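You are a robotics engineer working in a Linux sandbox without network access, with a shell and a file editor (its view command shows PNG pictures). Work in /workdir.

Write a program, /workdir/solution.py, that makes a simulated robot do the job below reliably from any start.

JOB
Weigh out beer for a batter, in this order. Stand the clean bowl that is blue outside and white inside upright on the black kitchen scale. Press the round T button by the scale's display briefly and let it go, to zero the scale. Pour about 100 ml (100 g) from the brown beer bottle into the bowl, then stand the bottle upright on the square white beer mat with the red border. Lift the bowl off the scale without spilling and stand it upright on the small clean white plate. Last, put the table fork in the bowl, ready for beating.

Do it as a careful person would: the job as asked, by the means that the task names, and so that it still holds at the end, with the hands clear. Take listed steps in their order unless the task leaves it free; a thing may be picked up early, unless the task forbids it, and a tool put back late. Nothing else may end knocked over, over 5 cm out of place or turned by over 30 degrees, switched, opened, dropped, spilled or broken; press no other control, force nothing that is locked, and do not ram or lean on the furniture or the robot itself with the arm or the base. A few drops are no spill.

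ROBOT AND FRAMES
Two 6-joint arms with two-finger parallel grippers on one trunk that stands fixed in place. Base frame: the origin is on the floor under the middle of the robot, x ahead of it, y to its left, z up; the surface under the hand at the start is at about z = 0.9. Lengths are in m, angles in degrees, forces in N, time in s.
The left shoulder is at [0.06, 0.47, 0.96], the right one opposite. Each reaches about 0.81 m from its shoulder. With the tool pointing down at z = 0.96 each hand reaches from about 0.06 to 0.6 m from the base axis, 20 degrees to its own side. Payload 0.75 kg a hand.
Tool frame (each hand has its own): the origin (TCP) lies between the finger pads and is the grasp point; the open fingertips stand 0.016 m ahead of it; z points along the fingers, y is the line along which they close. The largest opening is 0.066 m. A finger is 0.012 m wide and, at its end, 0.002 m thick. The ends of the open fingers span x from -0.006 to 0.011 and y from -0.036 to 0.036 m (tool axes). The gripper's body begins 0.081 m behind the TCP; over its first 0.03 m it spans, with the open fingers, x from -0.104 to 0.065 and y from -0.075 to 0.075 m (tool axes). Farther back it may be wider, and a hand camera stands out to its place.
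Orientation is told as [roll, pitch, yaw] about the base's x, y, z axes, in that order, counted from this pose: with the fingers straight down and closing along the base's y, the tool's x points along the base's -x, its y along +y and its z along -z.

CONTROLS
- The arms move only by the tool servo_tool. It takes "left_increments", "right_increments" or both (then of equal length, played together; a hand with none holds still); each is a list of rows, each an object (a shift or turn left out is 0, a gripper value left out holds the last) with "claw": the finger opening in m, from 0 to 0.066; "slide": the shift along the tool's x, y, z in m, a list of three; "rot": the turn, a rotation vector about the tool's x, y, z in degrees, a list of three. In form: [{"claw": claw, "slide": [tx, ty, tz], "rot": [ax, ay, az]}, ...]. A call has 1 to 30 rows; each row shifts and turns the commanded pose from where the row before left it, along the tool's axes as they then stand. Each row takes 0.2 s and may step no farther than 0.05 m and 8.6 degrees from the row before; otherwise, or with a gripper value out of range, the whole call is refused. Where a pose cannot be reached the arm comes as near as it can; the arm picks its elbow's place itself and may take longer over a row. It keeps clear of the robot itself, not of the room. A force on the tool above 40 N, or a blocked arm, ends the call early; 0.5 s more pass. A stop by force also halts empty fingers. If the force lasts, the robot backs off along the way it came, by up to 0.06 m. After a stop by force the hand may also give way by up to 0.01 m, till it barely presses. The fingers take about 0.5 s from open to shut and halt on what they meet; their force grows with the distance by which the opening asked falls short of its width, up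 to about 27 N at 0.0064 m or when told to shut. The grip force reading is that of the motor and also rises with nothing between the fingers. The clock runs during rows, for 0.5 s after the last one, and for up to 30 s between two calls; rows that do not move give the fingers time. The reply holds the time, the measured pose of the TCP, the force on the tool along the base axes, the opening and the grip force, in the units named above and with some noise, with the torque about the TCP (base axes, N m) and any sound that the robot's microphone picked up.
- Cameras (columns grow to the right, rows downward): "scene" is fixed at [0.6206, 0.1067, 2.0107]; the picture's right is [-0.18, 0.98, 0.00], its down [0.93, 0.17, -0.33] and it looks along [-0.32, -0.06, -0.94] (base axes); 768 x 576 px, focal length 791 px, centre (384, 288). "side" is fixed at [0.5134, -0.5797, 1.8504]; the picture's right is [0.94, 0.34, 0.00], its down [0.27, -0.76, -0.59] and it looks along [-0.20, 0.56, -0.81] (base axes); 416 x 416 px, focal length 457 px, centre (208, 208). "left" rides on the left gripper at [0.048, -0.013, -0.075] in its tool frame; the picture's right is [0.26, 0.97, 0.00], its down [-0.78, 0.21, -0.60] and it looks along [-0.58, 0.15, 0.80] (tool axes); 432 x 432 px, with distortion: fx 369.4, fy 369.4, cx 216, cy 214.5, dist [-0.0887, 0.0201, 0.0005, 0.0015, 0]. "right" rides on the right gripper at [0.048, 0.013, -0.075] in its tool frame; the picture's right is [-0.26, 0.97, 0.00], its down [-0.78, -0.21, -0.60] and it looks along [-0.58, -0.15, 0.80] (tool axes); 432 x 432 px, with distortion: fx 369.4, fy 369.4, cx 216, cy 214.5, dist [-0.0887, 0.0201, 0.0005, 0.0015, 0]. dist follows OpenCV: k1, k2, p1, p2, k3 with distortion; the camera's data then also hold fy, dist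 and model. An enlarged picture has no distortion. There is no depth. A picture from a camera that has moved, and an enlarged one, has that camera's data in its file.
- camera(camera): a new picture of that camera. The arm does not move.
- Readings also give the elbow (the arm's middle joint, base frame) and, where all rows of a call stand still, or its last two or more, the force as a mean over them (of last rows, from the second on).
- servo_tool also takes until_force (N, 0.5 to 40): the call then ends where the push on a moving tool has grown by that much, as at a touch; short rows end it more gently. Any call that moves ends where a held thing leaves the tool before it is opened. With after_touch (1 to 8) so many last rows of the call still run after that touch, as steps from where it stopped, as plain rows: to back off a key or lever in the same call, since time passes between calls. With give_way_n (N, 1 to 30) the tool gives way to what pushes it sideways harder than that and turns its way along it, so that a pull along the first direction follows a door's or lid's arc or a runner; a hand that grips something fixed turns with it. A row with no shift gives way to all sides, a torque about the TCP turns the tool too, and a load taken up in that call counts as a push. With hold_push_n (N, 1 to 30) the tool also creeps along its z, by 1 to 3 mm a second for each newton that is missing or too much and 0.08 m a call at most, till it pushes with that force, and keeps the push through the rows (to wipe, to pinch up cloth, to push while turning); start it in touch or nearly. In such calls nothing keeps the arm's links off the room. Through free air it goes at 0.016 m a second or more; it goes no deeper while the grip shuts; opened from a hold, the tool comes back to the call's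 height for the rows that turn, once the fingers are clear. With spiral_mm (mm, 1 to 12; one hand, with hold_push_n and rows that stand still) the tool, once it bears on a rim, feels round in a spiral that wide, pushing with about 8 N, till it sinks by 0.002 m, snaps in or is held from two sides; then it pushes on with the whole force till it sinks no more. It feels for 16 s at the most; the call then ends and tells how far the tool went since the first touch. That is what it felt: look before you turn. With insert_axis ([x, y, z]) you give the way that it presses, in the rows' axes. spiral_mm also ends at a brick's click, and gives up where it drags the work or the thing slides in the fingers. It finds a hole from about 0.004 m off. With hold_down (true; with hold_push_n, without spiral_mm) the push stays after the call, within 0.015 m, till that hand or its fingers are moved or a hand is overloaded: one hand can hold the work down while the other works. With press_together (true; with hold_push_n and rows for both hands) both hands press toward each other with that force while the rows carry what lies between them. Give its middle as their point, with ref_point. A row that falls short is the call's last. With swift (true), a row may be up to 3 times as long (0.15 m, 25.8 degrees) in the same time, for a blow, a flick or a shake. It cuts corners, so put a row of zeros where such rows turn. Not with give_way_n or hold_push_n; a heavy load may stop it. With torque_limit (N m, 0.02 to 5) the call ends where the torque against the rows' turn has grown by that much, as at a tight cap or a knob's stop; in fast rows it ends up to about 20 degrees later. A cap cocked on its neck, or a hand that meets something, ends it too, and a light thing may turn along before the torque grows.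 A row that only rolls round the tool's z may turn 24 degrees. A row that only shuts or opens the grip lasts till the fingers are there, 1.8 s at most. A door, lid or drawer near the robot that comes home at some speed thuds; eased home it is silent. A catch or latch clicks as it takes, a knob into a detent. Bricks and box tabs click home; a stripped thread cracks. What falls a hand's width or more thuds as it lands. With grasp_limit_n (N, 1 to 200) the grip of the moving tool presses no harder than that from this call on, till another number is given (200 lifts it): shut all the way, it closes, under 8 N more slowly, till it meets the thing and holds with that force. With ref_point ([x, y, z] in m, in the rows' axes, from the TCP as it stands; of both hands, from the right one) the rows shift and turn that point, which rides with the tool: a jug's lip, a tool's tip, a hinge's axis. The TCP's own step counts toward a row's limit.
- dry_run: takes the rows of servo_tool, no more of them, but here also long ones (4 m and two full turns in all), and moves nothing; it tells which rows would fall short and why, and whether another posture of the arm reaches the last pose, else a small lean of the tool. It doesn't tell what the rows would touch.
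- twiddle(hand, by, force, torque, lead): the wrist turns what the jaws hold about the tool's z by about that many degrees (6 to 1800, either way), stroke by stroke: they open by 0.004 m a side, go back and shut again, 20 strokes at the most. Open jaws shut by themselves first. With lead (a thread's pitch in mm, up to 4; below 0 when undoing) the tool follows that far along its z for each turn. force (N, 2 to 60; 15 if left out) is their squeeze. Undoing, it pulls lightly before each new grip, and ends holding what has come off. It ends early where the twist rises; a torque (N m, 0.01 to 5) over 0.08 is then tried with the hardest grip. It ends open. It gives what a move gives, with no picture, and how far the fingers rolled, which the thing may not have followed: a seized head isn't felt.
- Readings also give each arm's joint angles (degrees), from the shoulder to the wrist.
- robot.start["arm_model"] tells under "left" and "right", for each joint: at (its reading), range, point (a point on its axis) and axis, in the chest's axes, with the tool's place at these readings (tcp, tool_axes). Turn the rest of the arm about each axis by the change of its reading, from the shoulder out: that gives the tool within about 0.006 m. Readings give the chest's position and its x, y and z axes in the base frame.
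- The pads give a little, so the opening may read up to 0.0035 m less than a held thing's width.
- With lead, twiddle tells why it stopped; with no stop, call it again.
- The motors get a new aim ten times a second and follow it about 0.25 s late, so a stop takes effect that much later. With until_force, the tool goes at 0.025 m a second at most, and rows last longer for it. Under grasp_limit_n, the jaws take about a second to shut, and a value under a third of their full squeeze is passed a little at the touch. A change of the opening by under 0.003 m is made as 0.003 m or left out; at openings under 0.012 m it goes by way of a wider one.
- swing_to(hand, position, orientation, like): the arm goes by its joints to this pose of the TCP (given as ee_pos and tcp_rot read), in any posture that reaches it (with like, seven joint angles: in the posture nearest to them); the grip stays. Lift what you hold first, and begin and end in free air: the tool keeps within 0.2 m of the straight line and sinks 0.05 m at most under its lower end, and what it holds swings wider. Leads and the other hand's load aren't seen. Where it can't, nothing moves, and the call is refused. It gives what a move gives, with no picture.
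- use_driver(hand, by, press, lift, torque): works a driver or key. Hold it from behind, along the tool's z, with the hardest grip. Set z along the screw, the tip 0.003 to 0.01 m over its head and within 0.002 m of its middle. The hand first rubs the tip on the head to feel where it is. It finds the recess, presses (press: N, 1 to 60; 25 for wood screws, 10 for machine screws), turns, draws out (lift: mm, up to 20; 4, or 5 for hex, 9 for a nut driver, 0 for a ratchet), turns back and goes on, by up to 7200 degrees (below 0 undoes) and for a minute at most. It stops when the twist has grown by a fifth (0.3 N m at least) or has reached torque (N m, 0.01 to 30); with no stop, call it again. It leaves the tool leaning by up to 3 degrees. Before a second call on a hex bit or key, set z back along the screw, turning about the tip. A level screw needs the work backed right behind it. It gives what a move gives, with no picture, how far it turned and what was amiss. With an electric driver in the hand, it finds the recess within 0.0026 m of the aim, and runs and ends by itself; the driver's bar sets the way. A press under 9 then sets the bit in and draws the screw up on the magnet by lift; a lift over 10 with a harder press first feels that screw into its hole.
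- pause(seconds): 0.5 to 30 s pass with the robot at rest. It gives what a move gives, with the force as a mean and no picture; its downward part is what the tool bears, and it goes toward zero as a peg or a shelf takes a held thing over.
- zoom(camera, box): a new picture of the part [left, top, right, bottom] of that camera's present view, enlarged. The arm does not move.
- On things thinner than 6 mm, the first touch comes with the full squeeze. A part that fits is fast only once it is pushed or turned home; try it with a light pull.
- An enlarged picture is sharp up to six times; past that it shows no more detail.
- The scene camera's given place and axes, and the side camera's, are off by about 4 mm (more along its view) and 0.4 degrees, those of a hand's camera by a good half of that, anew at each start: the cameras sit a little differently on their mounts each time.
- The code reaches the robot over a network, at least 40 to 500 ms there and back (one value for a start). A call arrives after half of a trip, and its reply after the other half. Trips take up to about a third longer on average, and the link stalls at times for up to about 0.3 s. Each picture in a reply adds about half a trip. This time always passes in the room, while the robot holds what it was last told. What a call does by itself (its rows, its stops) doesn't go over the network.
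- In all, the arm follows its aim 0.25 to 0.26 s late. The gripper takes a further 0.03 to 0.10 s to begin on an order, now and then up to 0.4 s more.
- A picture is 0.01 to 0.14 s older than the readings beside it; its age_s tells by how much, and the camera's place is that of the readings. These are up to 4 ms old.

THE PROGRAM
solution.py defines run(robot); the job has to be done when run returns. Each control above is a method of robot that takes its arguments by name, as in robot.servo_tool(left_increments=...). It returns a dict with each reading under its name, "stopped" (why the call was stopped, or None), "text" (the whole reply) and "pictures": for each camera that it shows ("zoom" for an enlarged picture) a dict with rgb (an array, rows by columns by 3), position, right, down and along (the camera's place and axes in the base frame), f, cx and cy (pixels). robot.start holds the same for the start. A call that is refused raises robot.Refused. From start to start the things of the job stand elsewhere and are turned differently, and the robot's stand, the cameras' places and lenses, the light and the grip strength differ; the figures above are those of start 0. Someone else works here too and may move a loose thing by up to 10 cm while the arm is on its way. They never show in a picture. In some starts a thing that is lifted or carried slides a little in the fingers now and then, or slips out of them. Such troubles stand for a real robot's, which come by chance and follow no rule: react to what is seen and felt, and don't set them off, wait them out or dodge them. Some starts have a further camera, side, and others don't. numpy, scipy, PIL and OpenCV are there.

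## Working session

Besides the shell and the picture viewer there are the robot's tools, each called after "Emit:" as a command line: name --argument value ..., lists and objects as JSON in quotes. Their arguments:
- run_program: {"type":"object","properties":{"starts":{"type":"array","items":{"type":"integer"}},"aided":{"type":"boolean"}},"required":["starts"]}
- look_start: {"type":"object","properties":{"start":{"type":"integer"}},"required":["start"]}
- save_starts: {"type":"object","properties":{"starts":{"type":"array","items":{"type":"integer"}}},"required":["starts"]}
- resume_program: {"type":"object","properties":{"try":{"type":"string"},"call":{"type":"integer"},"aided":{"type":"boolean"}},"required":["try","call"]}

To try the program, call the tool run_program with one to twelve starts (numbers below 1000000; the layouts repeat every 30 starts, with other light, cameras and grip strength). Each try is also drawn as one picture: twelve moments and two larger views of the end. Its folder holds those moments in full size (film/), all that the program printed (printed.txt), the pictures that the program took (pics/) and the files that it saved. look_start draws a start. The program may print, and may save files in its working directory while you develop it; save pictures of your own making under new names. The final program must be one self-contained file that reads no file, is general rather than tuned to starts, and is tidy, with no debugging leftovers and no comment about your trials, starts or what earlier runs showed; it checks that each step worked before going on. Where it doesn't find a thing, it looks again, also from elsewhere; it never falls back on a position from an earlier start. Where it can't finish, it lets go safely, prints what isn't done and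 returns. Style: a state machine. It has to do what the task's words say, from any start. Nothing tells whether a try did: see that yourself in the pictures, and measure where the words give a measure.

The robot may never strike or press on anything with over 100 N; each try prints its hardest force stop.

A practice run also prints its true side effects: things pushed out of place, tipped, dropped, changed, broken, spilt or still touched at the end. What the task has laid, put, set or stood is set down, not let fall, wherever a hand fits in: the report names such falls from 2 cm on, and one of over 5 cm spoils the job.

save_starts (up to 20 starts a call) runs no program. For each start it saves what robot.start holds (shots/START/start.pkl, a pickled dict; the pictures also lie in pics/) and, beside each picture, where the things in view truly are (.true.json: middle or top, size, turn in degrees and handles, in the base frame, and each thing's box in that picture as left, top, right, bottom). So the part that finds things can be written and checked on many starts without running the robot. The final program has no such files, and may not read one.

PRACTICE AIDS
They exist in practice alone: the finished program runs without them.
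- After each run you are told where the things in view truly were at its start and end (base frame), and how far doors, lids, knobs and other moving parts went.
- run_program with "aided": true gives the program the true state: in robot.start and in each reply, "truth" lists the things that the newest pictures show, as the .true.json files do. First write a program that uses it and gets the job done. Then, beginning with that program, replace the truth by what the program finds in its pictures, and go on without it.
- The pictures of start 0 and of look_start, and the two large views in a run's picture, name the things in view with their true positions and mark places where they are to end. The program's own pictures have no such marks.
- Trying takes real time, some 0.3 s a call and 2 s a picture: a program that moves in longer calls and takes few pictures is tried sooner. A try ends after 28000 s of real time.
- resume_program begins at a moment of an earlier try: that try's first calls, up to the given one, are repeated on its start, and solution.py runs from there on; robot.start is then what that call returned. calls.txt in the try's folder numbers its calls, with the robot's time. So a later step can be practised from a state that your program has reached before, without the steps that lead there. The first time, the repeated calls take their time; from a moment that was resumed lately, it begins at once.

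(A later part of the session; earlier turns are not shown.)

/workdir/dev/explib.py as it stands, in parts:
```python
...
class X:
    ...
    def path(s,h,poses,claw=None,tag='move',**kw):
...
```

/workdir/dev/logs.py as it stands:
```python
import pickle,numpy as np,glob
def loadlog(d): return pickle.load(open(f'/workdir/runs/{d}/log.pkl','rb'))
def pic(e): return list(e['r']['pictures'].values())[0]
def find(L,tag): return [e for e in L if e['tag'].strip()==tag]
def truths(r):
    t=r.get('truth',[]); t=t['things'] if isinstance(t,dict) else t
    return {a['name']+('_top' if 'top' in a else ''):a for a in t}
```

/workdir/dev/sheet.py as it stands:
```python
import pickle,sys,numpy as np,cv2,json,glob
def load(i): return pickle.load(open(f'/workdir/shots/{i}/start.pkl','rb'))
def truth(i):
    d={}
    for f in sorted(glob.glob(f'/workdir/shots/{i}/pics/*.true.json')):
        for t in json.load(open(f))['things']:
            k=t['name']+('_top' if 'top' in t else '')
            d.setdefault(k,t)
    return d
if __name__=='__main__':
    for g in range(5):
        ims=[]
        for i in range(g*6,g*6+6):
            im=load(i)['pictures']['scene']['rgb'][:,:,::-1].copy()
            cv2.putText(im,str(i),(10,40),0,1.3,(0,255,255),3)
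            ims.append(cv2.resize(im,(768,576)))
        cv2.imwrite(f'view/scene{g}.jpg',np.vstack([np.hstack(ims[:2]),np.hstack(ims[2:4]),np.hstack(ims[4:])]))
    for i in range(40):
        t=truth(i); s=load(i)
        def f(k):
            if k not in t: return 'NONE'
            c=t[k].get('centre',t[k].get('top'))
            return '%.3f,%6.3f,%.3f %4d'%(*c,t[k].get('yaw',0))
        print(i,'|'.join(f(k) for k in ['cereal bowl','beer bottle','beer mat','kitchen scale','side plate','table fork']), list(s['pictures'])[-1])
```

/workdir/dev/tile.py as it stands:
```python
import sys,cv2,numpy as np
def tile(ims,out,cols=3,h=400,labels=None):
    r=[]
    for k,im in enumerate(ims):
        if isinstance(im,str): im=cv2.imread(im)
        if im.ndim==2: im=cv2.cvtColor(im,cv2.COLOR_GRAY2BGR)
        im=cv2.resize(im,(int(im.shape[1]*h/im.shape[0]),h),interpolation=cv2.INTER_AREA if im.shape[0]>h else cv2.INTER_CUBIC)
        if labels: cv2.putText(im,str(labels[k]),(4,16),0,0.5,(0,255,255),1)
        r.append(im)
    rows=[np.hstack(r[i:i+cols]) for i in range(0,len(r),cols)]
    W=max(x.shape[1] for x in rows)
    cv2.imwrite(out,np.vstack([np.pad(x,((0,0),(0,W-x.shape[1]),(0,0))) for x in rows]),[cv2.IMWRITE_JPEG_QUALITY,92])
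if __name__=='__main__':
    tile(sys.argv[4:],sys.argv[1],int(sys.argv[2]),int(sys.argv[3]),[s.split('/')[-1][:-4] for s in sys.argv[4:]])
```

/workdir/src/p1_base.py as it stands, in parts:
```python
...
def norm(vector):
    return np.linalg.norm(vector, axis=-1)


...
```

```bash
cd /workdir; cat src/p4_world.py src/p5_display.py
```

```text
# ---------------------------------------------------------------- seeing

class View:
    """One picture, with the arms' readings at that moment. Its pose is kept up to date by the world model."""

    def __init__(self, camera, picture, arms):
        self.camera = camera
        self.rgb = cv2.GaussianBlur(picture["rgb"].astype(np.float32), (0, 0), 0.7)
        axes = np.array([picture[key] for key in ("right", "down", "along")], float).T
        self.pose = self.given = rot_exp(rot_log(axes)), np.array(picture["position"], float)
        self.focal = np.array([picture["f"], picture.get("fy", picture["f"])], float)
        self.centre = np.array([picture["cx"], picture["cy"]], float) - 0.5
        self.size = np.array(self.rgb.shape[1::-1])
        self.distortion = picture.get("dist")
        self.note_arms(arms)

    def note_arms(self, arms):
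        self.joints = {name: arm.read_joints() for name, arm in arms.items()}
        self.openings = {name: arm.width() for name, arm in arms.items()}

    def pixels(self, local):
        """Pixels of points that are given in the camera's axes."""
        flat = local[..., :2] / np.maximum(local[..., 2:], 1e-3)
        if self.distortion is not None:
            k1, k2, p1, p2, _ = self.distortion
            x, y = np.moveaxis(np.clip(flat, -3, 3), -1, 0)
            square = np.minimum(x * x + y * y, 2)
            gain = 1 + square * (k1 + square * k2)
            flat = np.stack([x * gain + 2 * p1 * x * y + p2 * (square + 2 * x * x),
                             y * gain + p1 * (square + 2 * y * y) + 2 * p2 * x * y], -1)
        return flat * self.focal + self.centre

    def local(self, points):
        return (points - self.pose[1]) @ self.pose[0]

    def project(self, points):
        return self.pixels(self.local(points))

    def balanced(self):
        """The colours as shares of the picture's white."""
        light = self.rgb.sum(-1)
        return (self.rgb + 1) / np.median(self.rgb[light >= np.percentile(light, 97)] + 1, axis=0)

    def within(self, pixels, margin=2):
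        return ((pixels > margin) & (pixels < self.size - 1 - margin)).all(-1)


def sample(image, pixels, order=1):
    return map_coordinates(image, [pixels[..., 1], pixels[..., 0]], order=order, mode="nearest")


def contrast(bright, dark):
    return (bright - dark) / (np.abs(bright) + np.abs(dark) + 30)


def agreement(view, image, free, bright, dark, full_contrast=0.25, tints=None):
    """How well pairs of pixels are bright and dark, from 0 to 1; pairs that cannot be seen count a little."""
    score = np.clip(contrast(sample(image, bright), sample(image, dark)) / full_contrast, 0, 1)
    if tints is not None:
        score = score * sample(tints[0], bright, 0) * sample(tints[1], dark, 0)
    return np.where(view.within(bright) & view.within(dark) & (sample(free, bright, 0) > 0), score, 0.35)


class Outline:
    """The edges of one thing as they are expected in one view."""

    def __init__(self, world, view, thing, state):
        self.world, self.view, self.thing = world, view, thing
        pose = world.seen_pose(view, thing, state)
        self.points, tangents, bright = np.moveaxis(thing.edges(invert(pose)[1]), 1, 0)
        local = placed(pose, self.points)
        self.at = view.pixels(local)
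        along, toward = (view.pixels(placed(pose, self.points + 1e-4 * way)) - self.at for way in (tangents, bright))
        normals = unit(along[:, ::-1] * (1, -1))
        self.normals = normals * np.sign((normals * toward).sum(1, keepdims=True))
        self.noise = np.hypot(0.5, 0.0004 * view.focal[0] / np.maximum(local[:, 2], 0.03))
        self.image, self.free = view.rgb @ thing.channel, world.free_of_cover(view, thing)
        self.visible = view.within(self.at, 4) & (sample(self.free, self.at, 0) > 0)

    def predicted(self, states):
        return self.view.pixels(placed(self.world.seen_pose(self.view, self.thing, states), self.points))

    def score(self, states, reach):
        at, step = self.predicted(states)[:, ::2], (self.normals * self.noise[:, None] * reach)[::2]
        return agreement(self.view, self.image, self.free, at + step, at - step).sum(1)

    def measure(self, reach):
        """Offsets of the picture's edges along the normals, and which of them are there at all."""
        steps = np.arange(-reach - 2, reach + 2.1, 0.5)
        profile = sample(self.image, self.at[:, None] + (self.normals * self.noise[:, None])[:, None] * steps[:, None])
        rise, steps = profile[:, 6:] - profile[:, :-6], steps[3:-3]
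        best = (rise * np.exp(-0.5 * (steps / reach) ** 2))[:, 1:-1].argmax(1) + 1
        rows = np.arange(len(best))
        near = np.abs(np.arange(len(steps)) - best[:, None]) <= 4
        weights = np.maximum(rise - 0.6 * rise[rows, best][:, None], 0) * near + 1e-9
        clear = contrast(profile[rows, best + 6], profile[rows, best]) > 0.07
        return self.noise * (weights * steps).sum(1) / weights.sum(1), clear & self.visible


class World:
    """Joint estimate of the arms' joint offsets, the cameras' mounting errors and the poses of the things.

    Each picture updates it as an iterated Kalman filter, from the edges of the things in view.
    """

    def __init__(self):
        self.arms, self.things, self.blocks = {}, [], {}
        self.mean, self.cov = np.zeros(0), np.zeros((0, 0))
        self.random = np.random.default_rng(0)
        for hand in ("left", "right"):
            self.reset(hand + " joints", 0, np.array([0.9, 0.6, 0.6, 2.3, 2.3, 2.3]) * DEG)
            self.reset(hand, 0, [0.2 * DEG] * 3 + [0.0017, 0.0017, 0.0033])
        for camera in ("scene", "side"):
            self.reset(camera, 0, [0.35 * DEG] * 3 + [0.004, 0.004, 0.008])

    def reset(self, name, mean, spread):
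        if name not in self.blocks:
            self.blocks[name] = np.arange(len(spread)) + len(self.mean)
            self.mean, self.cov = np.pad(self.mean, (0, len(spread))), np.pad(self.cov, (0, len(spread)))
        block = self.blocks[name]
        self.mean[block] = mean
        self.cov[block, :] = self.cov[:, block] = 0
        self.cov[block, block] = np.square(spread)

    def loosen(self, name, spread):
        self.cov[self.blocks[name], self.blocks[name]] += np.square(spread)

    def value(self, name, state=None):
        return (self.mean if state is None else state)[..., self.blocks[name]]

    def put(self, thing, place, yaw=0.0, spread=0.005):
        """From now on the thing stands upright at about this place."""
        thing.holder = None
        turn = 4 * DEG if len(thing.yaws) > 1 else 1e-4
        self.reset(thing.name, [*place, 0, 0, yaw], [spread, spread, 3e-4, 1e-3, 1e-3, turn])
        if thing not in self.things:
            self.things.append(thing)

    def support(self, thing, spot):
        """The height of what a thing would stand on at this spot."""
        return max([COUNTER] + [COUNTER + other.floor for other in self.things
                                if other.floor and thing.stands_on_things
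                                and norm(self.place(other, other.seat)[:2] - spot) < other.seat_radius])

    def attach(self, thing, arm, shift):
        """From now on the thing rides with this hand, whose closing has shifted it a little."""
        thing.last_stand = self.place(thing)
        thing.holder, thing.grip_pose, thing.grip_width = arm, arm.pose(), arm.width()
        self.reset(thing.name, self.value(thing.name) + np.r_[shift, 0, 0, 0], [0.002] * 3 + [1 * DEG] * 2 + [1e-4])

    def loosen_grip(self, thing):
        """A held thing may have slid along the pads, most likely downward, or turned between them."""
        rot, pos = thing.grip_pose
        sunk = thing.felt_height(thing.holder.width()) - self.grip_height(thing)
        self.mean[self.blocks[thing.name][2]] -= max(sunk, 0)
        lever = self.value(thing.name)[:3] - pos
        slides = 0.002 * rot[:, 0], 0.002 * rot[:, 2], 0.008 * unit(UP - rot[:, 1] * rot[2, 1])
        ways = np.array([np.r_[slide, 0, 0, 0] for slide in slides]
                        + [turn * np.r_[np.cross(axis, lever), axis[:2], 0] for turn, axis in zip(thing.play, rot.T)])
        self.cov[np.ix_(*[self.blocks[thing.name]] * 2)] += ways.T @ ways

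    def other(self, arm):
        return next(other for other in self.arms.values() if other is not arm)

    def load_of(self, arm):
        return next((thing for thing in self.things if thing.holder is arm), None)

    def in_hand(self, thing):
        """A held thing's pose in the tool's axes."""
        return compose(invert(thing.holder.pose()), self.pose(thing))

    def grip_height(self, thing):
        """How far above its foot a thing is held."""
        return invert(self.in_hand(thing))[1][2]

    def hand_pose(self, name, joints, state):
        return self.arms[name].forward(joints + self.value(name + " joints", state))

    def pose(self, thing, view=None, state=None):
        values = self.value(thing.name, state)
        pose = rot_x(values[..., 3]) @ rot_y(values[..., 4]) @ rot_z(values[..., 5]), values[..., :3]
        if thing.holder is None:
            return pose
        joints = thing.holder.read_joints() if view is None else view.joints[thing.holder.name]
        return compose(self.hand_pose(thing.holder.name, joints, state), compose(invert(thing.grip_pose), pose))

    def place(self, thing, point=np.zeros(3)):
        rot, pos = self.pose(thing)
        return pos + rot @ point

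    def camera_pose(self, view, state=None):
        pose = view.given
        if view.camera in self.arms:
            joints = view.joints[view.camera]
            mount = compose(invert(self.arms[view.camera].forward(joints)), pose)
            pose = compose(self.hand_pose(view.camera, joints, state), mount)
        error = self.value(view.camera, state) + self.value("picture", state)[..., :6]
        return compose(pose, (rot_exp(error[..., :3]), error[..., 3:]))

    def seen_pose(self, view, thing, state):
        return compose(invert(self.camera_pose(view, state)), self.pose(thing, view, state))

    def admit(self, view):
        """Begin with a new picture, which has a small error of its own in pose and in where its edges lie."""
        turn, shift = (0.12 * DEG, 0.0008) if view.camera in self.arms else (0.02 * DEG, 0.0002)
        self.reset("picture", 0, [turn] * 3 + [shift] * 3 + [0.4])
        view.pose = self.camera_pose(view)

    def free_of_cover(self, view, thing=None):
        """Mask of the pixels where neither the robot nor another tall thing can hide this thing."""
        free = np.ones(view.rgb.shape[:2], np.uint8)

        def block(points):
            local = view.local(points)
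            if local[:, 2].min() > 0.003:
                cv2.fillConvexPoly(free, cv2.convexHull(np.round(view.pixels(local)).astype(np.int32)), 0)

        for name, arm in self.arms.items():
            q = view.joints[name] + self.value(name + " joints")
            for side in (-1, 1):
                block(placed(arm.forward(q), finger_corners(view.openings[name], side)))
            if name != view.camera:
                disc = ring(1, 0, 12)[:, 0] @ view.pose[0].T
                for centre, radius in zip(*arm_balls(arm.shoulder, q, view.openings[name])):
                    block(centre + disc * (radius + 0.006))
        for other in self.things:
            if other.is_tall and other is not thing:
                rings = [ring(radius + 0.003, height, 16)[:, 0] for height, radius in other.profile]
                for lower, upper in zip(rings, rings[1:]):
                    block(placed(self.pose(other, view), np.vstack([lower, upper])))
        return free

    def search(self, view, thing, low, high, height):
        """The best pose (x, y, yaw) of an upright thing within a rectangle, with its score."""
        image, free = view.rgb @ thing.channel, self.free_of_cover(view, thing)
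        tints = thing.tints(*np.moveaxis(view.balanced(), -1, 0))
        pairs = self.random.permutation(thing.contrasts())

        def scores(poses, part):
            points = placed((rot_z(poses[:, 2]), np.c_[poses[:, :2], np.full(len(poses), height)]), part.reshape(-1, 3))
            pixels = view.project(points)
            return agreement(view, image, free, pixels[:, ::2], pixels[:, 1::2], thing.full_contrast, tints).sum(1)

        places = grid(*(np.arange(a, b, 0.003) for a, b in zip(low, high)))
        poses = thing.candidates(places, view.pose[1])
        poses[:, :2] -= turned(rot_z(poses[:, 2]), pairs[:, 0].mean(0))[:, :2] * (len(thing.yaws) > 1)
        total = np.zeros(len(poses))
        for part in np.array_split(pairs, len(pairs) // 4):
            batches = np.array_split(poses, 1 + len(poses) // 50000)
            total = total + np.concatenate([scores(batch, part) for batch in batches])
            keep = np.argsort(-total)[:max(len(total) // 4, 1500)]
            poses, total = poses[keep], total[keep]
        return poses[0], total[0] / len(pairs)

    def rough_state(self, view, things):
        """The state, drawn from the present estimate, whose edges fit the picture best."""
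        outlines = [Outline(self, view, thing, self.mean) for thing in things]
        values, vectors = np.linalg.eigh(self.cov)
        root, best = vectors * np.sqrt(np.maximum(values, 0)), self.mean
        for spread, count, reach in ((1.4, 2500, 8), (0.4, 600, 5), (0.15, 300, 3)):
            states = best + spread * self.random.standard_normal((count, len(best))) @ root.T
            states[0] = best
            best = states[sum(outline.score(states, reach) for outline in outlines).argmax()]
        return best

    def fit(self, view, things, state):
        """One iterated update from a rough state: the new state and covariance, and the share of edges found."""
        for reach in (10, 7, 5, 4, 4):
            view.pose = self.camera_pose(view, state)
            slopes, misses, weights, shares = [], [], [], {}
            for thing in things:
                outline = Outline(self, view, thing, state)
                offsets, found = outline.measure(reach)
                moved = outline.predicted(state + 1e-5 * np.eye(len(state))) - outline.at
                slope = (moved * outline.normals).sum(-1).T / 1e-5
                slope[:, self.blocks["picture"][6]] = 1
                miss = offsets - self.value("picture", state)[6]
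                ratio = miss / outline.noise
                slopes.append(slope)
                misses.append(miss)
                weights.append(found * min(1, 30 / max(found.sum(), 1)) / outline.noise ** 2
                               / (1 + (4 * ratio / reach) ** 2) ** 2)
                shares[thing] = (found & (np.abs(ratio) < 2.2)).sum() / max(outline.visible.sum(), 16)
            root = np.sqrt(np.concatenate(weights))
            slope, miss = np.vstack(slopes) * root[:, None], np.concatenate(misses) * root
            gain = np.linalg.solve(np.eye(len(state)) + self.cov @ slope.T @ slope, self.cov)
            pull = slope.T @ (miss + slope @ (state - self.mean))
            state = self.mean + gain @ pull
        surprise = (state - self.mean) @ (pull - slope.T @ slope @ (state - self.mean))
        return state, (gain + gain.T) / 2, shares, surprise

    def update(self, view, things=None):
        """Learn from a picture. Returns the things that it shows where they are thought to be."""
        self.admit(view)
        things = things or [thing for thing in self.things if thing.holder is None and thing.has_edges]
        things = [thing for thing in things if Outline(self, view, thing, self.mean).visible.sum() >= 8]
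        while things:
            state, cov, shares, surprise = self.fit(view, things, self.rough_state(view, things))
            worst = min(things, key=lambda thing: shares[thing] / thing.least_share)
            if shares[worst] >= worst.least_share and surprise < 45:
                self.mean, self.cov = state, cov
                break
            things.remove(worst)
        view.pose = self.camera_pose(view)
        return things


# ---------------------------------------------------------------- the scale's display

GLYPH_ART = """\
   .+..   |   ...    |   .++.   |   ...    |     ...  | ........ |   .++.   |......... |   .++.   |   .+.    |  +##+.+#+|
 .#####+  |  +###.   | .#####+  | .#####+  |    +###  |.#######+ |  +#####  |######### | +######  | +#####.  | ###++###+|
 ###++##. | +####.   |.###++##+ | ###+###+ |   .####  |.##.....  | +##++##+ |.+++++### |.##+..##+ |.##+.###. |.##+  .##+|
.##.  ##+ |.#+.##.   |.##.  ### |.##   ### |   +####  |.##       |.##.  ... |      ##. |+##   ### |+##   ##+ |+##    ##+|
+##   +## |   .##.   |      +## |      +#+ |  .#++##  |.##       |.##       |     +#+  |+##   ##+ |##+   +## |+##    ##+|
+##   +## |   .##.   |     .##+ |     .##. |  ## +##  |.##+###+  |+##.+++.  |    .##   | ##+..##. |##+   +## |+##    ##+|
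+##   .## |   .##.   |    .###  |   +###.  | +#. .##  |+#######+ |+#######. |    ##+   |  #####.  |+##. .### |+##    ##+|
+##   .## |   .##.   |   .###.  |   +###+  |.#+  .##  |.++.  ### |+##+ .### |   .##    | ###++##. | ######## |.##+  +##+|
+##   +## |   .##.   |  .##+    |      ##+ |##.  +##. |      .##.|+##   .## |   ##+    |+##   +## | .+##++## | +#######+|
.##   +## |   .##.   | .##+     |      .## |#########+|      .##.|+##   .## |  .##.    |##+   .##.|      +#+ |  +##+ ##+|
.##.  ##+ |   .##.   |.##+      |+##   +## |+++++###+.|+#+   +## |.##.  +## |  +##     |###   +## |.++   ##+ |       ##+|
 +##++##. | .++###+. |+###+++++ |.###++##+ |     .##  |.##+.+##+ | ###.+##+ |  +##     |+##+..##+ |.##+.###  | +#+  .##.|
  #####.  |.########.|+######## | .#####+  |     .##  | +#####+  |  #####+  |  ##+     | +######  | +#####.  | +######+ |
   ...    | ........ | ........ |   ....   |      ..  |   ...    |   ....   |  ..      |   ....   |   ...    |  .++++.  |"""
GLYPHS = [cv2.GaussianBlur(cv2.resize(np.float32([[" .+#".index(mark) for mark in line.split("|")[index]]
                                                  for line in GLYPH_ART.split("\n")]), (20, 28)), (0, 0), 0.7)
          for index in range(11)]
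DIGIT_WIDTH = 0.556


def read_display(view, scale_pose):
    """The grams on the display, or None if they cannot be read for sure. The text is centred and shrinks to fit."""
    image = view.rgb @ GREEN
    cell = grid(np.arange(36) - 17.5, np.arange(28) - 13.5) * DIGIT_WIDTH / 20

    def likeness(across, down, size):
        flat = (cell + (down, across)) * size - (0.0022, 0)
        ink = -sample(image, view.project(placed(scale_pose, Scale.display - np.c_[flat, np.zeros(len(flat))])))
        return np.array([cv2.matchTemplate(ink.reshape(36, 28), glyph, cv2.TM_CCOEFF_NORMED).max() for glyph in GLYPHS])

    readings = []
    for count in (1, 2, 3):
        width = DIGIT_WIDTH * count + 0.889
        size = min(0.021, 0.051 / width)
        digits = np.array([likeness((k + 0.5) * DIGIT_WIDTH - width / 2, 0, size)[:10] for k in range(count)])
        ranked = np.sort(digits)
        fit = min(ranked[:, -1].min(), likeness(width / 2 - 0.305, 0.19, size)[10])
        if fit > 0.8 and (ranked[:, -1] - ranked[:, -2]).min() > 0.02:
            readings.append((fit, int("".join(map(str, digits.argmax(1))))))
    return max(readings)[1] if readings else None
```

```bash
cd /workdir/dev; cat ../runs/015_start42/out.txt | head -80; cat t51.py; cat t40.py; cat t46.py
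```

```text
   0.0 s  survey
   5.4 s  calibrate
  68.0 s  bowl to scale
 145.3 s  zero scale
 189.2 s  pour
 296.7 s  bottle to mat
 330.6 s  bowl to plate
 386.4 s  bowl to plate
 457.4 s  fork to bowl
 485.2 s  trouble: the fork is not where it was
 504.7 s  fork to bowl
 526.2 s  trouble: the fork is not where it was
 545.8 s  fork to bowl
 565.2 s  trouble: the fork is not where it was
 584.7 s  fork to bowl
 600.2 s  trouble: the fork is not where it was
 620.1 s  fork to bowl
 635.5 s  trouble: the fork is not where it was
 654.9 s  fork to bowl
 674.7 s  trouble: the fork is not where it was
Not done: fork in the bowl; last look. The scale showed 102 g of beer.
"""every hold of the bowl: per call, tilt, width and true height of the grip above the foot"""
from lib import *
import os
for run in sorted(sum([glob.glob(f'/workdir/runs/{p}*') for p in sys.argv[2:]],[])):
    run=os.path.basename(run)
    try: L=loadlog(run)
    except Exception: continue
    name=sys.argv[1]; out=[]; prev=False
    for i,e in enumerate(L[:-1]):
        x=L[i+1]['extra']; t=truths(e['r']).get(NAMES[name])
        h=x and x['things'].get(name,(0,0,None))[2]
        if h and not prev: out.append(f"\n   {e['tag'].split()[-1][:13]:13s} {e['state'][h+'_gripper_force']:.0f}N")
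        prev=h
        if h and t and e['tag'].startswith('servo') and h+'_increments' in e['kw']:
            s=e['state']; out.append(f"{e['extra']['stack'][-4][:2]}:{s[h+'_width']*1000:.0f}/{t['tilt']}/{(s[h+'_ee_pos'][2]-t['foot_top_z'][0])*1000:.0f}")
    print(run,' '.join(out))
import sys,pickle,numpy as np
np.set_printoptions(precision=3,suppress=True,linewidth=220)
L=pickle.load(open(f'/workdir/runs/{sys.argv[1]}/log.pkl','rb')); h=sys.argv[2]; a,b=int(sys.argv[3]),int(sys.argv[4])
for i,e in list(enumerate(L))[a:b]:
    s=e['state']; kw=e['kw']
    if 'left_ee_pos' not in e['r'] : continue
    if e['tag'].startswith('servo') and h+'_increments' not in kw: continue
    print(i,f"{s['time_s']:.1f}",'/'.join(e['extra']['stack'][-6:-3]) if e['extra'] else '',len(kw.get(h+'_increments',[])),np.array(s[h+'_ee_pos']),'q',np.round(s[h+'_joint angles']).astype(int)[[0,1,3,4,5,6]],'F',np.array(s[h+'_contact_force']),'w',s[h+'_width'],(e['r'].get('stopped') or '')[:18],e['r'].get('heard',''))
from lib import *
L=loadlog(sys.argv[1]); a,b=int(sys.argv[2]),int(sys.argv[3]); names=sys.argv[4].split(',')
for i,e in list(enumerate(L))[a:b]:
    x=e['extra']; T=truths(e['r']); s=e['state']
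    o=[]
    for n in names:
        t=T.get(NAMES[n]); est=x and x['things'].get(n)
        o.append(f"{n} T{np.round(t['centre'],3) if t else ''} {t['tilt'] if t else ''} E{np.round(est[1],3) if est else ''}")
    print(i,f"{s['time_s']:.1f}",e['tag'][:12],'/'.join(x['stack'][-6:-3]) if x else '',*o,e['r'].get('heard',''))
```

```bash
cd /workdir/dev; export OMP_NUM_THREADS=1 OPENBLAS_NUM_THREADS=1; python3 t51.py bowl 013 014 015 2>&1 | tail -100
```

```text
   bowl_to_scale 33N ta:10/1/43 mo:10/1/43 tr:10/0/43 mo:10/0/44 mo:10/1/43 se:10/1/43 
   bowl_to_plate 33N ta:9/1/43 mo:9/1/44 se:9/1/43 tr:9/0/46 mo:9/1/46 se:9/0/45 mo:9/1/45 se:9/1/45
013_start21 
   bowl_to_scale 26N ta:9/0/46 mo:9/0/47 tr:9/1/49 mo:9/1/50 mo:9/1/48 se:9/1/48 
   bowl_to_plate 26N ta:10/2/47 mo:10/1/46 se:10/1/47 tr:10/0/45 mo:10/0/45 mo:10/0/45 se:10/0/45
013_start23 
   bowl_to_scale 33N ta:9/1/46 mo:9/1/46 se:9/2/46 tr:9/0/46 se:9/1/46 se:9/1/47 mo:9/1/46 mo:9/0/44 se:9/0/45 
   bowl_to_plate 34N ta:8/1/51 mo:8/1/51 tr:8/0/51 mo:8/0/50 mo:8/1/50 se:8/1/50
013_start25 
   bowl_to_scale 33N ta:10/0/45 mo:10/0/46 tr:10/1/46 mo:10/1/47 mo:10/1/46 se:10/0/46 
   bowl_to_plate 33N ta:10/1/50 mo:10/1/50 tr:10/1/53 mo:10/1/53 mo:10/2/51 se:10/2/51
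013_start26 
   bowl_to_scale 22N ta:10/1/48 mo:10/1/48 se:10/1/49 tr:10/1/46 se:10/1/46 mo:10/1/47 mo:10/1/46 se:10/1/46 
   bowl_to_plate 23N ta:10/2/49 mo:10/2/48 se:10/2/49 tr:10/1/49 mo:10/2/50 se:10/0/47 mo:10/1/47 se:10/1/47
013_start28 
   bowl_to_scale 33N ta:10/1/49 mo:10/1/50 tr:10/0/50 mo:10/0/49 mo:10/1/50 se:10/1/50 
   bowl_to_plate 33N ta:10/1/45 mo:10/1/47 se:10/1/45 tr:10/0/46 mo:10/1/47 se:10/0/46 mo:10/1/46 se:10/1/46
013_start29 
   bowl_to_scale 27N ta:10/1/51 mo:10/1/50 se:10/2/51 tr:10/1/50 mo:10/1/51 mo:10/1/50 se:10/1/50 
   bowl_to_plate 27N ta:9/0/49 mo:17/23/112 tr:16/22/110 mo:13/12/86 mo:9/1/54 se:9/1/54
013_start6 
   bowl_to_scale 33N ta:11/2/49 mo:11/2/50 tr:11/1/50 mo:11/0/48 mo:11/1/49 se:11/1/49 
   bowl_to_plate 33N ta:8/1/45 mo:8/0/43 tr:8/1/46 mo:8/0/46 mo:8/0/44 se:8/0/44
014_start14 
   bowl_to_scale 33N ta:10/0/46 mo:10/1/47 se:10/0/45 tr:10/0/49 mo:10/1/49 mo:9/0/49 se:9/0/48 
   bowl_to_plate 32N ta:10/1/51 mo:10/0/50 se:10/1/50 tr:10/0/52 mo:10/1/53 se:10/0/52 mo:10/1/51 se:10/1/51
014_start19 
   bowl_to_scale 33N ta:9/0/46 mo:9/0/46 tr:9/1/45 mo:9/1/46 mo:9/0/44 se:9/1/44 
   bowl_to_plate 33N ta:10/0/41 mo:10/0/41 tr:10/1/43 mo:10/1/44 se:10/1/43 mo:10/1/42 se:10/1/42
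014_start21 
   bowl_to_scale 26N ta:9/1/48 mo:9/1/48 tr:9/1/49 se:9/0/48 mo:9/0/48 mo:9/1/48 se:9/1/48 
   bowl_to_plate 26N ta:9/0/45 mo:9/1/46 tr:9/1/47 mo:9/0/47 mo:9/1/46 se:9/1/45
014_start22 
   bowl_to_scale 27N ta:10/0/43 mo:10/0/43 tr:10/1/45 mo:10/1/47 mo:10/1/44 se:10/0/43 
   bowl_to_plate 26N ta:10/2/49 mo:10/2/49 tr:10/1/49 mo:10/1/50 se:10/0/48 mo:10/3/49 se:10/2/48
014_start24 
   bowl_to_scale 33N ta:10/0/49 mo:10/0/50 tr:10/0/48 tr:10/1/48 mo:10/1/48 se:10/1/49 mo:10/1/49 se:10/1/48 
   bowl_to_plate 33N ta:9/1/50 mo:9/1/50 se:9/1/50 tr:9/1/51 mo:9/0/50 mo:9/0/50 se:9/0/50
014_start27 
   bowl_to_scale 33N ta:10/1/49 mo:18/22/106 mo:10/4/53 mo:10/5/53 se:10/5/53 
   bowl_to_scale 33N ta:8/1/47 mo:8/1/46 tr:8/1/45 mo:8/1/45 mo:8/1/45 se:8/1/45 
   bowl_to_plate 33N ta:10/0/45 mo:10/0/45 se:10/1/45 tr:10/1/49 mo:10/0/47 mo:10/1/48 se:10/1/48
014_start29 
   bowl_to_scale 27N ta:10/0/48 mo:10/1/50 se:10/1/49 tr:9/0/48 mo:9/1/48 mo:9/1/48 se:9/1/48 
   bowl_to_plate 27N ta:8/1/50 mo:8/1/51 tr:8/1/53 mo:8/1/51 mo:8/0/49 se:8/0/49
014_start30 
   bowl_to_scale 27N ta:9/0/44 mo:9/1/46 se:9/1/44 tr:9/1/44 mo:9/1/44 mo:9/1/44 se:9/1/44 
   bowl_to_plate 27N ta:10/2/54 mo:10/2/53 se:10/3/54 tr:10/0/54 mo:10/1/54 se:10/1/54 mo:10/2/53 se:10/2/53
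014_start31 
   bowl_to_scale 32N ta:9/0/45 mo:9/1/45 tr:9/1/49 mo:9/1/48 mo:9/0/46 se:9/0/46 
   bowl_to_plate 32N ta:9/1/47 mo:9/1/48 se:9/1/47 tr:9/0/47 mo:9/1/48 se:9/1/47 mo:9/1/46 se:9/1/46
014_start34 
   bowl_to_scale 25N ta:8/1/47 mo:9/0/46 tr:8/1/47 mo:9/1/48 mo:8/0/46 se:8/0/46 
   bowl_to_plate 25N ta:9/1/46 mo:9/0/45 se:9/1/45 tr:9/0/45 mo:9/1/46 mo:9/1/45 se:9/1/45
014_start37 
   bowl_to_scale 27N ta:10/0/47 mo:10/0/48 se:10/1/47 tr:10/1/47 se:10/1/48 mo:10/0/47 mo:10/1/47 se:10/1/47 
   bowl_to_plate 28N ta:8/1/43 mo:8/0/43 se:8/1/44 tr:8/1/46 mo:8/0/45 mo:8/0/44 se:8/0/43
014_start39 
   bowl_to_scale 29N ta:10/1/47 mo:10/1/48 tr:10/2/51 mo:10/1/50 mo:10/1/47 se:10/1/47 
   bowl_to_plate 29N ta:9/0/44 mo:16/21/111 mo:12/8/74 mo:9/5/50 se:9/5/50 
   bowl_to_plate 29N ta:9/1/45 mo:9/0/44 se:9/1/44 tr:9/1/46 mo:9/2/48 se:9/0/45 mo:9/1/45 se:9/1/45
015_start40 
   bowl_to_scale 33N ta:10/0/52 mo:10/1/53 se:10/1/53 tr:10/0/53 se:10/1/53 mo:10/1/53 mo:10/1/52 se:10/1/53 
   bowl_to_plate 33N ta:8/1/47 mo:8/1/45 se:8/1/46 tr:8/1/48 se:8/0/49 mo:8/1/49 mo:8/0/48 se:8/0/48
015_start41 
   bowl_to_scale 33N ta:9/0/47 mo:9/0/48 tr:9/0/47 mo:9/0/48 mo:9/1/48 se:9/1/48 
   bowl_to_plate 33N ta:10/1/45 mo:10/1/46 se:10/1/46 tr:10/0/46 mo:10/1/46 mo:10/1/46 se:10/1/46
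015_start42 
   bowl_to_scale 25N ta:10/1/48 mo:10/1/48 se:10/1/48 tr:10/1/49 mo:10/2/49 se:10/0/48 mo:10/2/48 se:9/3/48 
   bowl_to_plate 25N ta:9/1/48 mo:9/1/49 se:9/1/49 tr:18/23/112 se:5/13/100 mo:3/13/80 se:3/13/80 
   bowl_to_plate 25N ta:10/1/49 mo:10/3/53 se:10/1/51 tr:17/15/105 mo:5/2/72 se:4/4/70 mo:6/21/76 se:6/20/75
015_start43 
   bowl_to_scale 33N ta:9/2/51 mo:17/23/111 mo:9/6/55 mo:9/6/54 se:9/6/55 
   bowl_to_scale 33N ta:9/2/51 mo:9/2/53 tr:9/0/47 mo:9/0/47 mo:9/1/47 se:9/1/47 
   bowl_to_plate 33N ta:10/1/49 mo:9/1/51 se:9/2/50 tr:9/0/51 mo:9/1/52 se:9/0/52 mo:9/1/52 se:9/1/52
015_start44 
   bowl_to_scale 28N ta:10/1/48 mo:10/1/48 se:10/1/47 tr:10/0/50 mo:10/1/52 mo:10/1/50 se:10/1/50 
   bowl_to_plate 28N ta:10/0/49 mo:10/1/50 se:10/0/49 tr:10/1/51 mo:10/1/51 mo:10/1/50 se:10/1/50
015_start45 
   bowl_to_scale 33N ta:8/0/45 mo:8/1/46 se:8/1/46 tr:9/1/46 se:8/0/46 mo:8/0/46 mo:8/1/46 se:8/1/46 
   bowl_to_plate 33N ta:9/1/43 mo:9/1/44 se:14/14/84 se:14/14/83 mo:13/9/72 mo:9/5/48 se:9/5/48 
   bowl_to_plate 33N ta:8/1/42 mo:8/1/43 tr:8/2/46 mo:8/1/44 mo:8/1/44 se:8/1/44
015_start46 
   bowl_to_scale 33N ta:9/1/47 mo:9/1/47 tr:9/1/48 mo:9/1/46 mo:9/1/46 se:9/1/46 
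   bowl_to_plate 33N ta:10/1/45 mo:10/0/46 se:10/1/45 tr:9/0/46 mo:10/0/45 se:10/1/47 mo:9/0/45 se:9/0/45
015_start47 
   bowl_to_scale 29N ta:8/1/52 mo:8/0/52 se:8/1/53 tr:8/0/51 se:8/0/51 se:8/0/50 mo:8/1/51 mo:8/1/51 se:8/1/51 
   bowl_to_plate 29N ta:10/0/47 mo:10/0/48 se:10/0/49 tr:10/0/46 mo:10/1/46 mo:10/1/46 se:10/1/46
015_start48 
   bowl_to_scale 26N ta:10/0/49 mo:10/1/50 se:10/0/49 tr:10/0/50 se:10/1/51 mo:10/1/50 mo:10/0/48 se:10/1/50 
   bowl_to_plate 26N ta:9/0/45 mo:9/1/47 se:9/1/47 tr:9/1/46 mo:9/2/47 se:9/0/44 mo:9/3/45 se:9/3/45
015_start49 
   bowl_to_scale 28N ta:9/0/45 mo:9/0/47 tr:9/1/44 mo:9/1/45 mo:9/1/42 se:9/1/42 
   bowl_to_plate 28N ta:10/0/40 mo:10/1/42 se:10/1/40 tr:10/1/41 mo:10/2/43 se:10/0/40 mo:10/1/40 se:10/1/41
015_start50 
   bowl_to_scale 23N ta:10/1/42 mo:10/1/43 se:10/1/41 tr:10/1/40 se:10/0/40 mo:10/0/40 mo:10/1/40 se:10/1/40 
   bowl_to_plate 23N ta:10/1/44 mo:10/1/44 se:10/1/44 tr:10/1/47 mo:10/1/47 se:10/1/47 mo:10/1/47 se:10/1/47
015_start51 
   bowl_to_scale 28N ta:9/0/47 mo:9/1/48 tr:9/1/48 mo:9/1/49 mo:9/1/47 se:9/0/47 
   bowl_to_plate 28N ta:10/1/48 mo:10/1/48 se:10/1/48 tr:10/0/47 mo:10/1/47 mo:10/1/47 se:10/1/47
```

```bash
cd /workdir/dev; export OMP_NUM_THREADS=1 OPENBLAS_NUM_THREADS=1; cat t48.py; cat lib.py | head -60; cat > t56.py <<'EOF'
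"""z profile of the commanded rows of loaded travels"""
from lib import *
import os
from scipy.spatial.transform import Rotation as R
for run in sorted(sum([glob.glob(f'/workdir/runs/{p}*') for p in sys.argv[2:]],[])):
    run=os.path.basename(run)
    try: L=loadlog(run)
    except Exception: continue
    name=sys.argv[1]; out=[]
    for i,e in enumerate(L[:-1]):
        x=e['extra']
        h=x and x['things'].get(name,(0,0,None))[2]
        if h and e['tag'].startswith('servo') and h+'_increments' in e['kw'] and x['stack'][-4]=='travel':
            s=L[i-1]['state']
            rot=R.from_euler('xyz',s[h+'_tcp_rot'],degrees=True).as_matrix()@np.diag([-1.,1,-1]); p=np.zeros(3); zs=[]
            for r in e['kw'][h+'_increments']:
                p=p+rot@np.array(r['slide']); rot=rot@R.from_rotvec(np.array(r['rot']),degrees=True).as_matrix(); zs.append(p[2])
            out.append(f"[{e['tag'].split()[-1][-5:]} n={len(zs)} d={np.linalg.norm(p[:2]):.2f} z {min(zs)*1000:.0f}..{max(zs)*1000:.0f} end {zs[-1]*1000:.0f}]")
    print(run,*out)
EOF
python3 t56.py bowl 014 015
```

```text
from fake import *
import fake
rows=[]
orig=Hands.travel
def travel(self,arm,goals,claw=None):
    k=self.link.robot; n=len(k.trace); t0=time.process_time(); r=orig(self,arm,goals,claw); dt=time.process_time()-t0
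    q=np.array([t[2][arm.name] for t in k.trace[n:]]); p=arm.forward(q)[1]; far=np.minimum(norm(p-p[0]),norm(p-p[-1]))
    c,rad=self.planner.balls_now(arm,q); g=self.planner.gaps(arm,c,rad)
    names=['counter','back']+[t.name if t else 'mast' for t in self.world.things+[None] if not(t and t.holder)]+['self','other']
    if (far>.06).any():
        g=g[far>.06].min(0); rows.append((cur,k.state,arm.name[0],bool(self.world.load_of(arm)),dict(zip(names,g)),dt))
    return r
Hands.travel=travel
T=[]
for cur in eval(sys.argv[1]): T.append(play(cur).t)
print('time',np.mean(T),'cpu',np.mean([r[5] for r in rows]),np.max([r[5] for r in rows]))
for n in('counter','back','bottle','bowl','scale','plate','self','other'):
    v=sorted((r[4][n],r[0],r[1],r[2],r[3]) for r in rows if n in r[4]); print(n,np.percentile([x[0] for x in v],[1,5,20]).round(3),[f"{x[0]*1000:.0f}:{x[1]} {x[2][:9]} {x[3]}{'L'*x[4]}" for x in v[:4]])
import sys,glob; sys.path.insert(0,'/workdir/dev')
for f in sorted(glob.glob('/workdir/src/p*.py')): exec(compile(open(f).read(),f,'exec'))
from logs import *
from sheet import load,truth
from tile import tile
import time
np.set_printoptions(precision=4,suppress=True,linewidth=200)
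NAMES={'plate':'side plate','bowl':'cereal bowl','mat':'beer mat','scale':'kitchen scale','bottle':'beer bottle','fork':'table fork'}
class FakeRobot:
    def __init__(s,start): s.start=start
def setup(start):
    link=Link(FakeRobot(start)); w=World(); w.arms.update({h:Arm(link,w,h) for h in('left','right')}); return link,w
def view_of(link,w,e):
    link.readings={**link.readings,**e['state']}; c=e['kw']['camera'] if 'kw' in e else e['tag'].split()[1]
    v=View(c,pic(e),w.arms); w.admit(v); return v
def draw(w,v,k=2,things=None):
    im=np.clip(v.rgb[:,:,::-1],0,255).astype(np.uint8); free=w.free_of_cover(v)
    im=cv2.resize(im,None,fx=k,fy=k,interpolation=cv2.INTER_CUBIC)
    cs,_=cv2.findContours(cv2.resize(1-free,None,fx=k,fy=k,interpolation=0),cv2.RETR_LIST,cv2.CHAIN_APPROX_SIMPLE); cv2.drawContours(im,cs,-1,(255,128,0),1)
    for t in things or w.things:
        o=Outline(w,v,t,w.mean); off,f=o.measure(4)
        for a,vis,ff,r in zip(o.at,o.visible,f,off/o.noise):
            if v.within(a): cv2.circle(im,tuple(np.round((a+.5)*k-.5).astype(int)),2,(0,255,0) if ff and abs(r)<2.2 else (0,0,255) if vis else (255,0,255),-1)
    return im
def wrap(angle): return (angle + np.pi) % (2 * np.pi) - np.pi
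014_start14 [scale n=13 d=0.20 z 3..28 end 9] [plate n=15 d=0.21 z -17..13 end -17]
014_start19 [scale n=14 d=0.21 z -6..8 end -2] [plate n=13 d=0.16 z -20..9 end -20]
014_start21 [scale n=14 d=0.20 z -8..8 end 2] [plate n=12 d=0.19 z -20..7 end -20]
014_start22 [scale n=16 d=0.25 z -4..18 end 1] [plate n=13 d=0.16 z -23..8 end -23]
014_start24 [scale n=30 d=0.26 z 0..190 end 0] [scale n=2 d=0.00 z -6..-5 end -6] [plate n=13 d=0.18 z -22..12 end -22]
014_start27 [scale n=15 d=0.23 z -4..15 end 1] [plate n=13 d=0.16 z -22..10 end -22]
014_start29 [scale n=13 d=0.20 z 0..30 end 12] [plate n=11 d=0.17 z -19..8 end -19]
014_start30 [scale n=16 d=0.26 z -4..18 end 1] [plate n=13 d=0.16 z -20..12 end -20]
014_start31 [scale n=16 d=0.25 z -3..23 end 3] [plate n=13 d=0.16 z -23..8 end -23]
014_start34 [scale n=12 d=0.19 z 3..26 end 9] [plate n=11 d=0.17 z -21..8 end -21]
014_start37 [scale n=12 d=0.19 z -6..8 end 3] [plate n=12 d=0.19 z -21..7 end -21]
014_start39 [scale n=17 d=0.22 z -5..27 end 2] [plate n=13 d=0.15 z -21..9 end -21]
015_start40 [scale n=14 d=0.22 z -5..15 end 4] [plate n=13 d=0.16 z -20..9 end -20]
015_start41 [scale n=26 d=0.22 z 2..142 end 3] [plate n=13 d=0.16 z -22..8 end -22]
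015_start42 [scale n=13 d=0.21 z 2..26 end 7] [plate n=11 d=0.17 z -22..8 end -22] [plate n=6 d=0.03 z -12..23 end -12]
015_start43 [scale n=13 d=0.19 z -6..14 end -3] [plate n=11 d=0.17 z -19..9 end -19]
015_start44 [scale n=13 d=0.20 z 3..28 end 13] [plate n=15 d=0.20 z -18..13 end -18]
015_start45 [scale n=13 d=0.16 z -9..8 end 2] [plate n=13 d=0.16 z -23..9 end -23]
015_start46 [scale n=14 d=0.22 z -3..14 end 1] [plate n=12 d=0.19 z -22..6 end -22]
015_start47 [scale n=15 d=0.21 z -5..32 end -5] [plate n=13 d=0.17 z -24..8 end -24]
015_start48 [scale n=12 d=0.18 z -4..10 end 6] [plate n=13 d=0.16 z -25..7 end -25]
015_start49 [scale n=14 d=0.21 z -6..9 end -2] [plate n=13 d=0.16 z -21..11 end -21]
015_start50 [scale n=14 d=0.21 z -8..7 end -2] [plate n=11 d=0.17 z -18..12 end -18]
015_start51 [scale n=21 d=0.20 z -4..98 end -4] [plate n=12 d=0.18 z -20..7 end -20]
```

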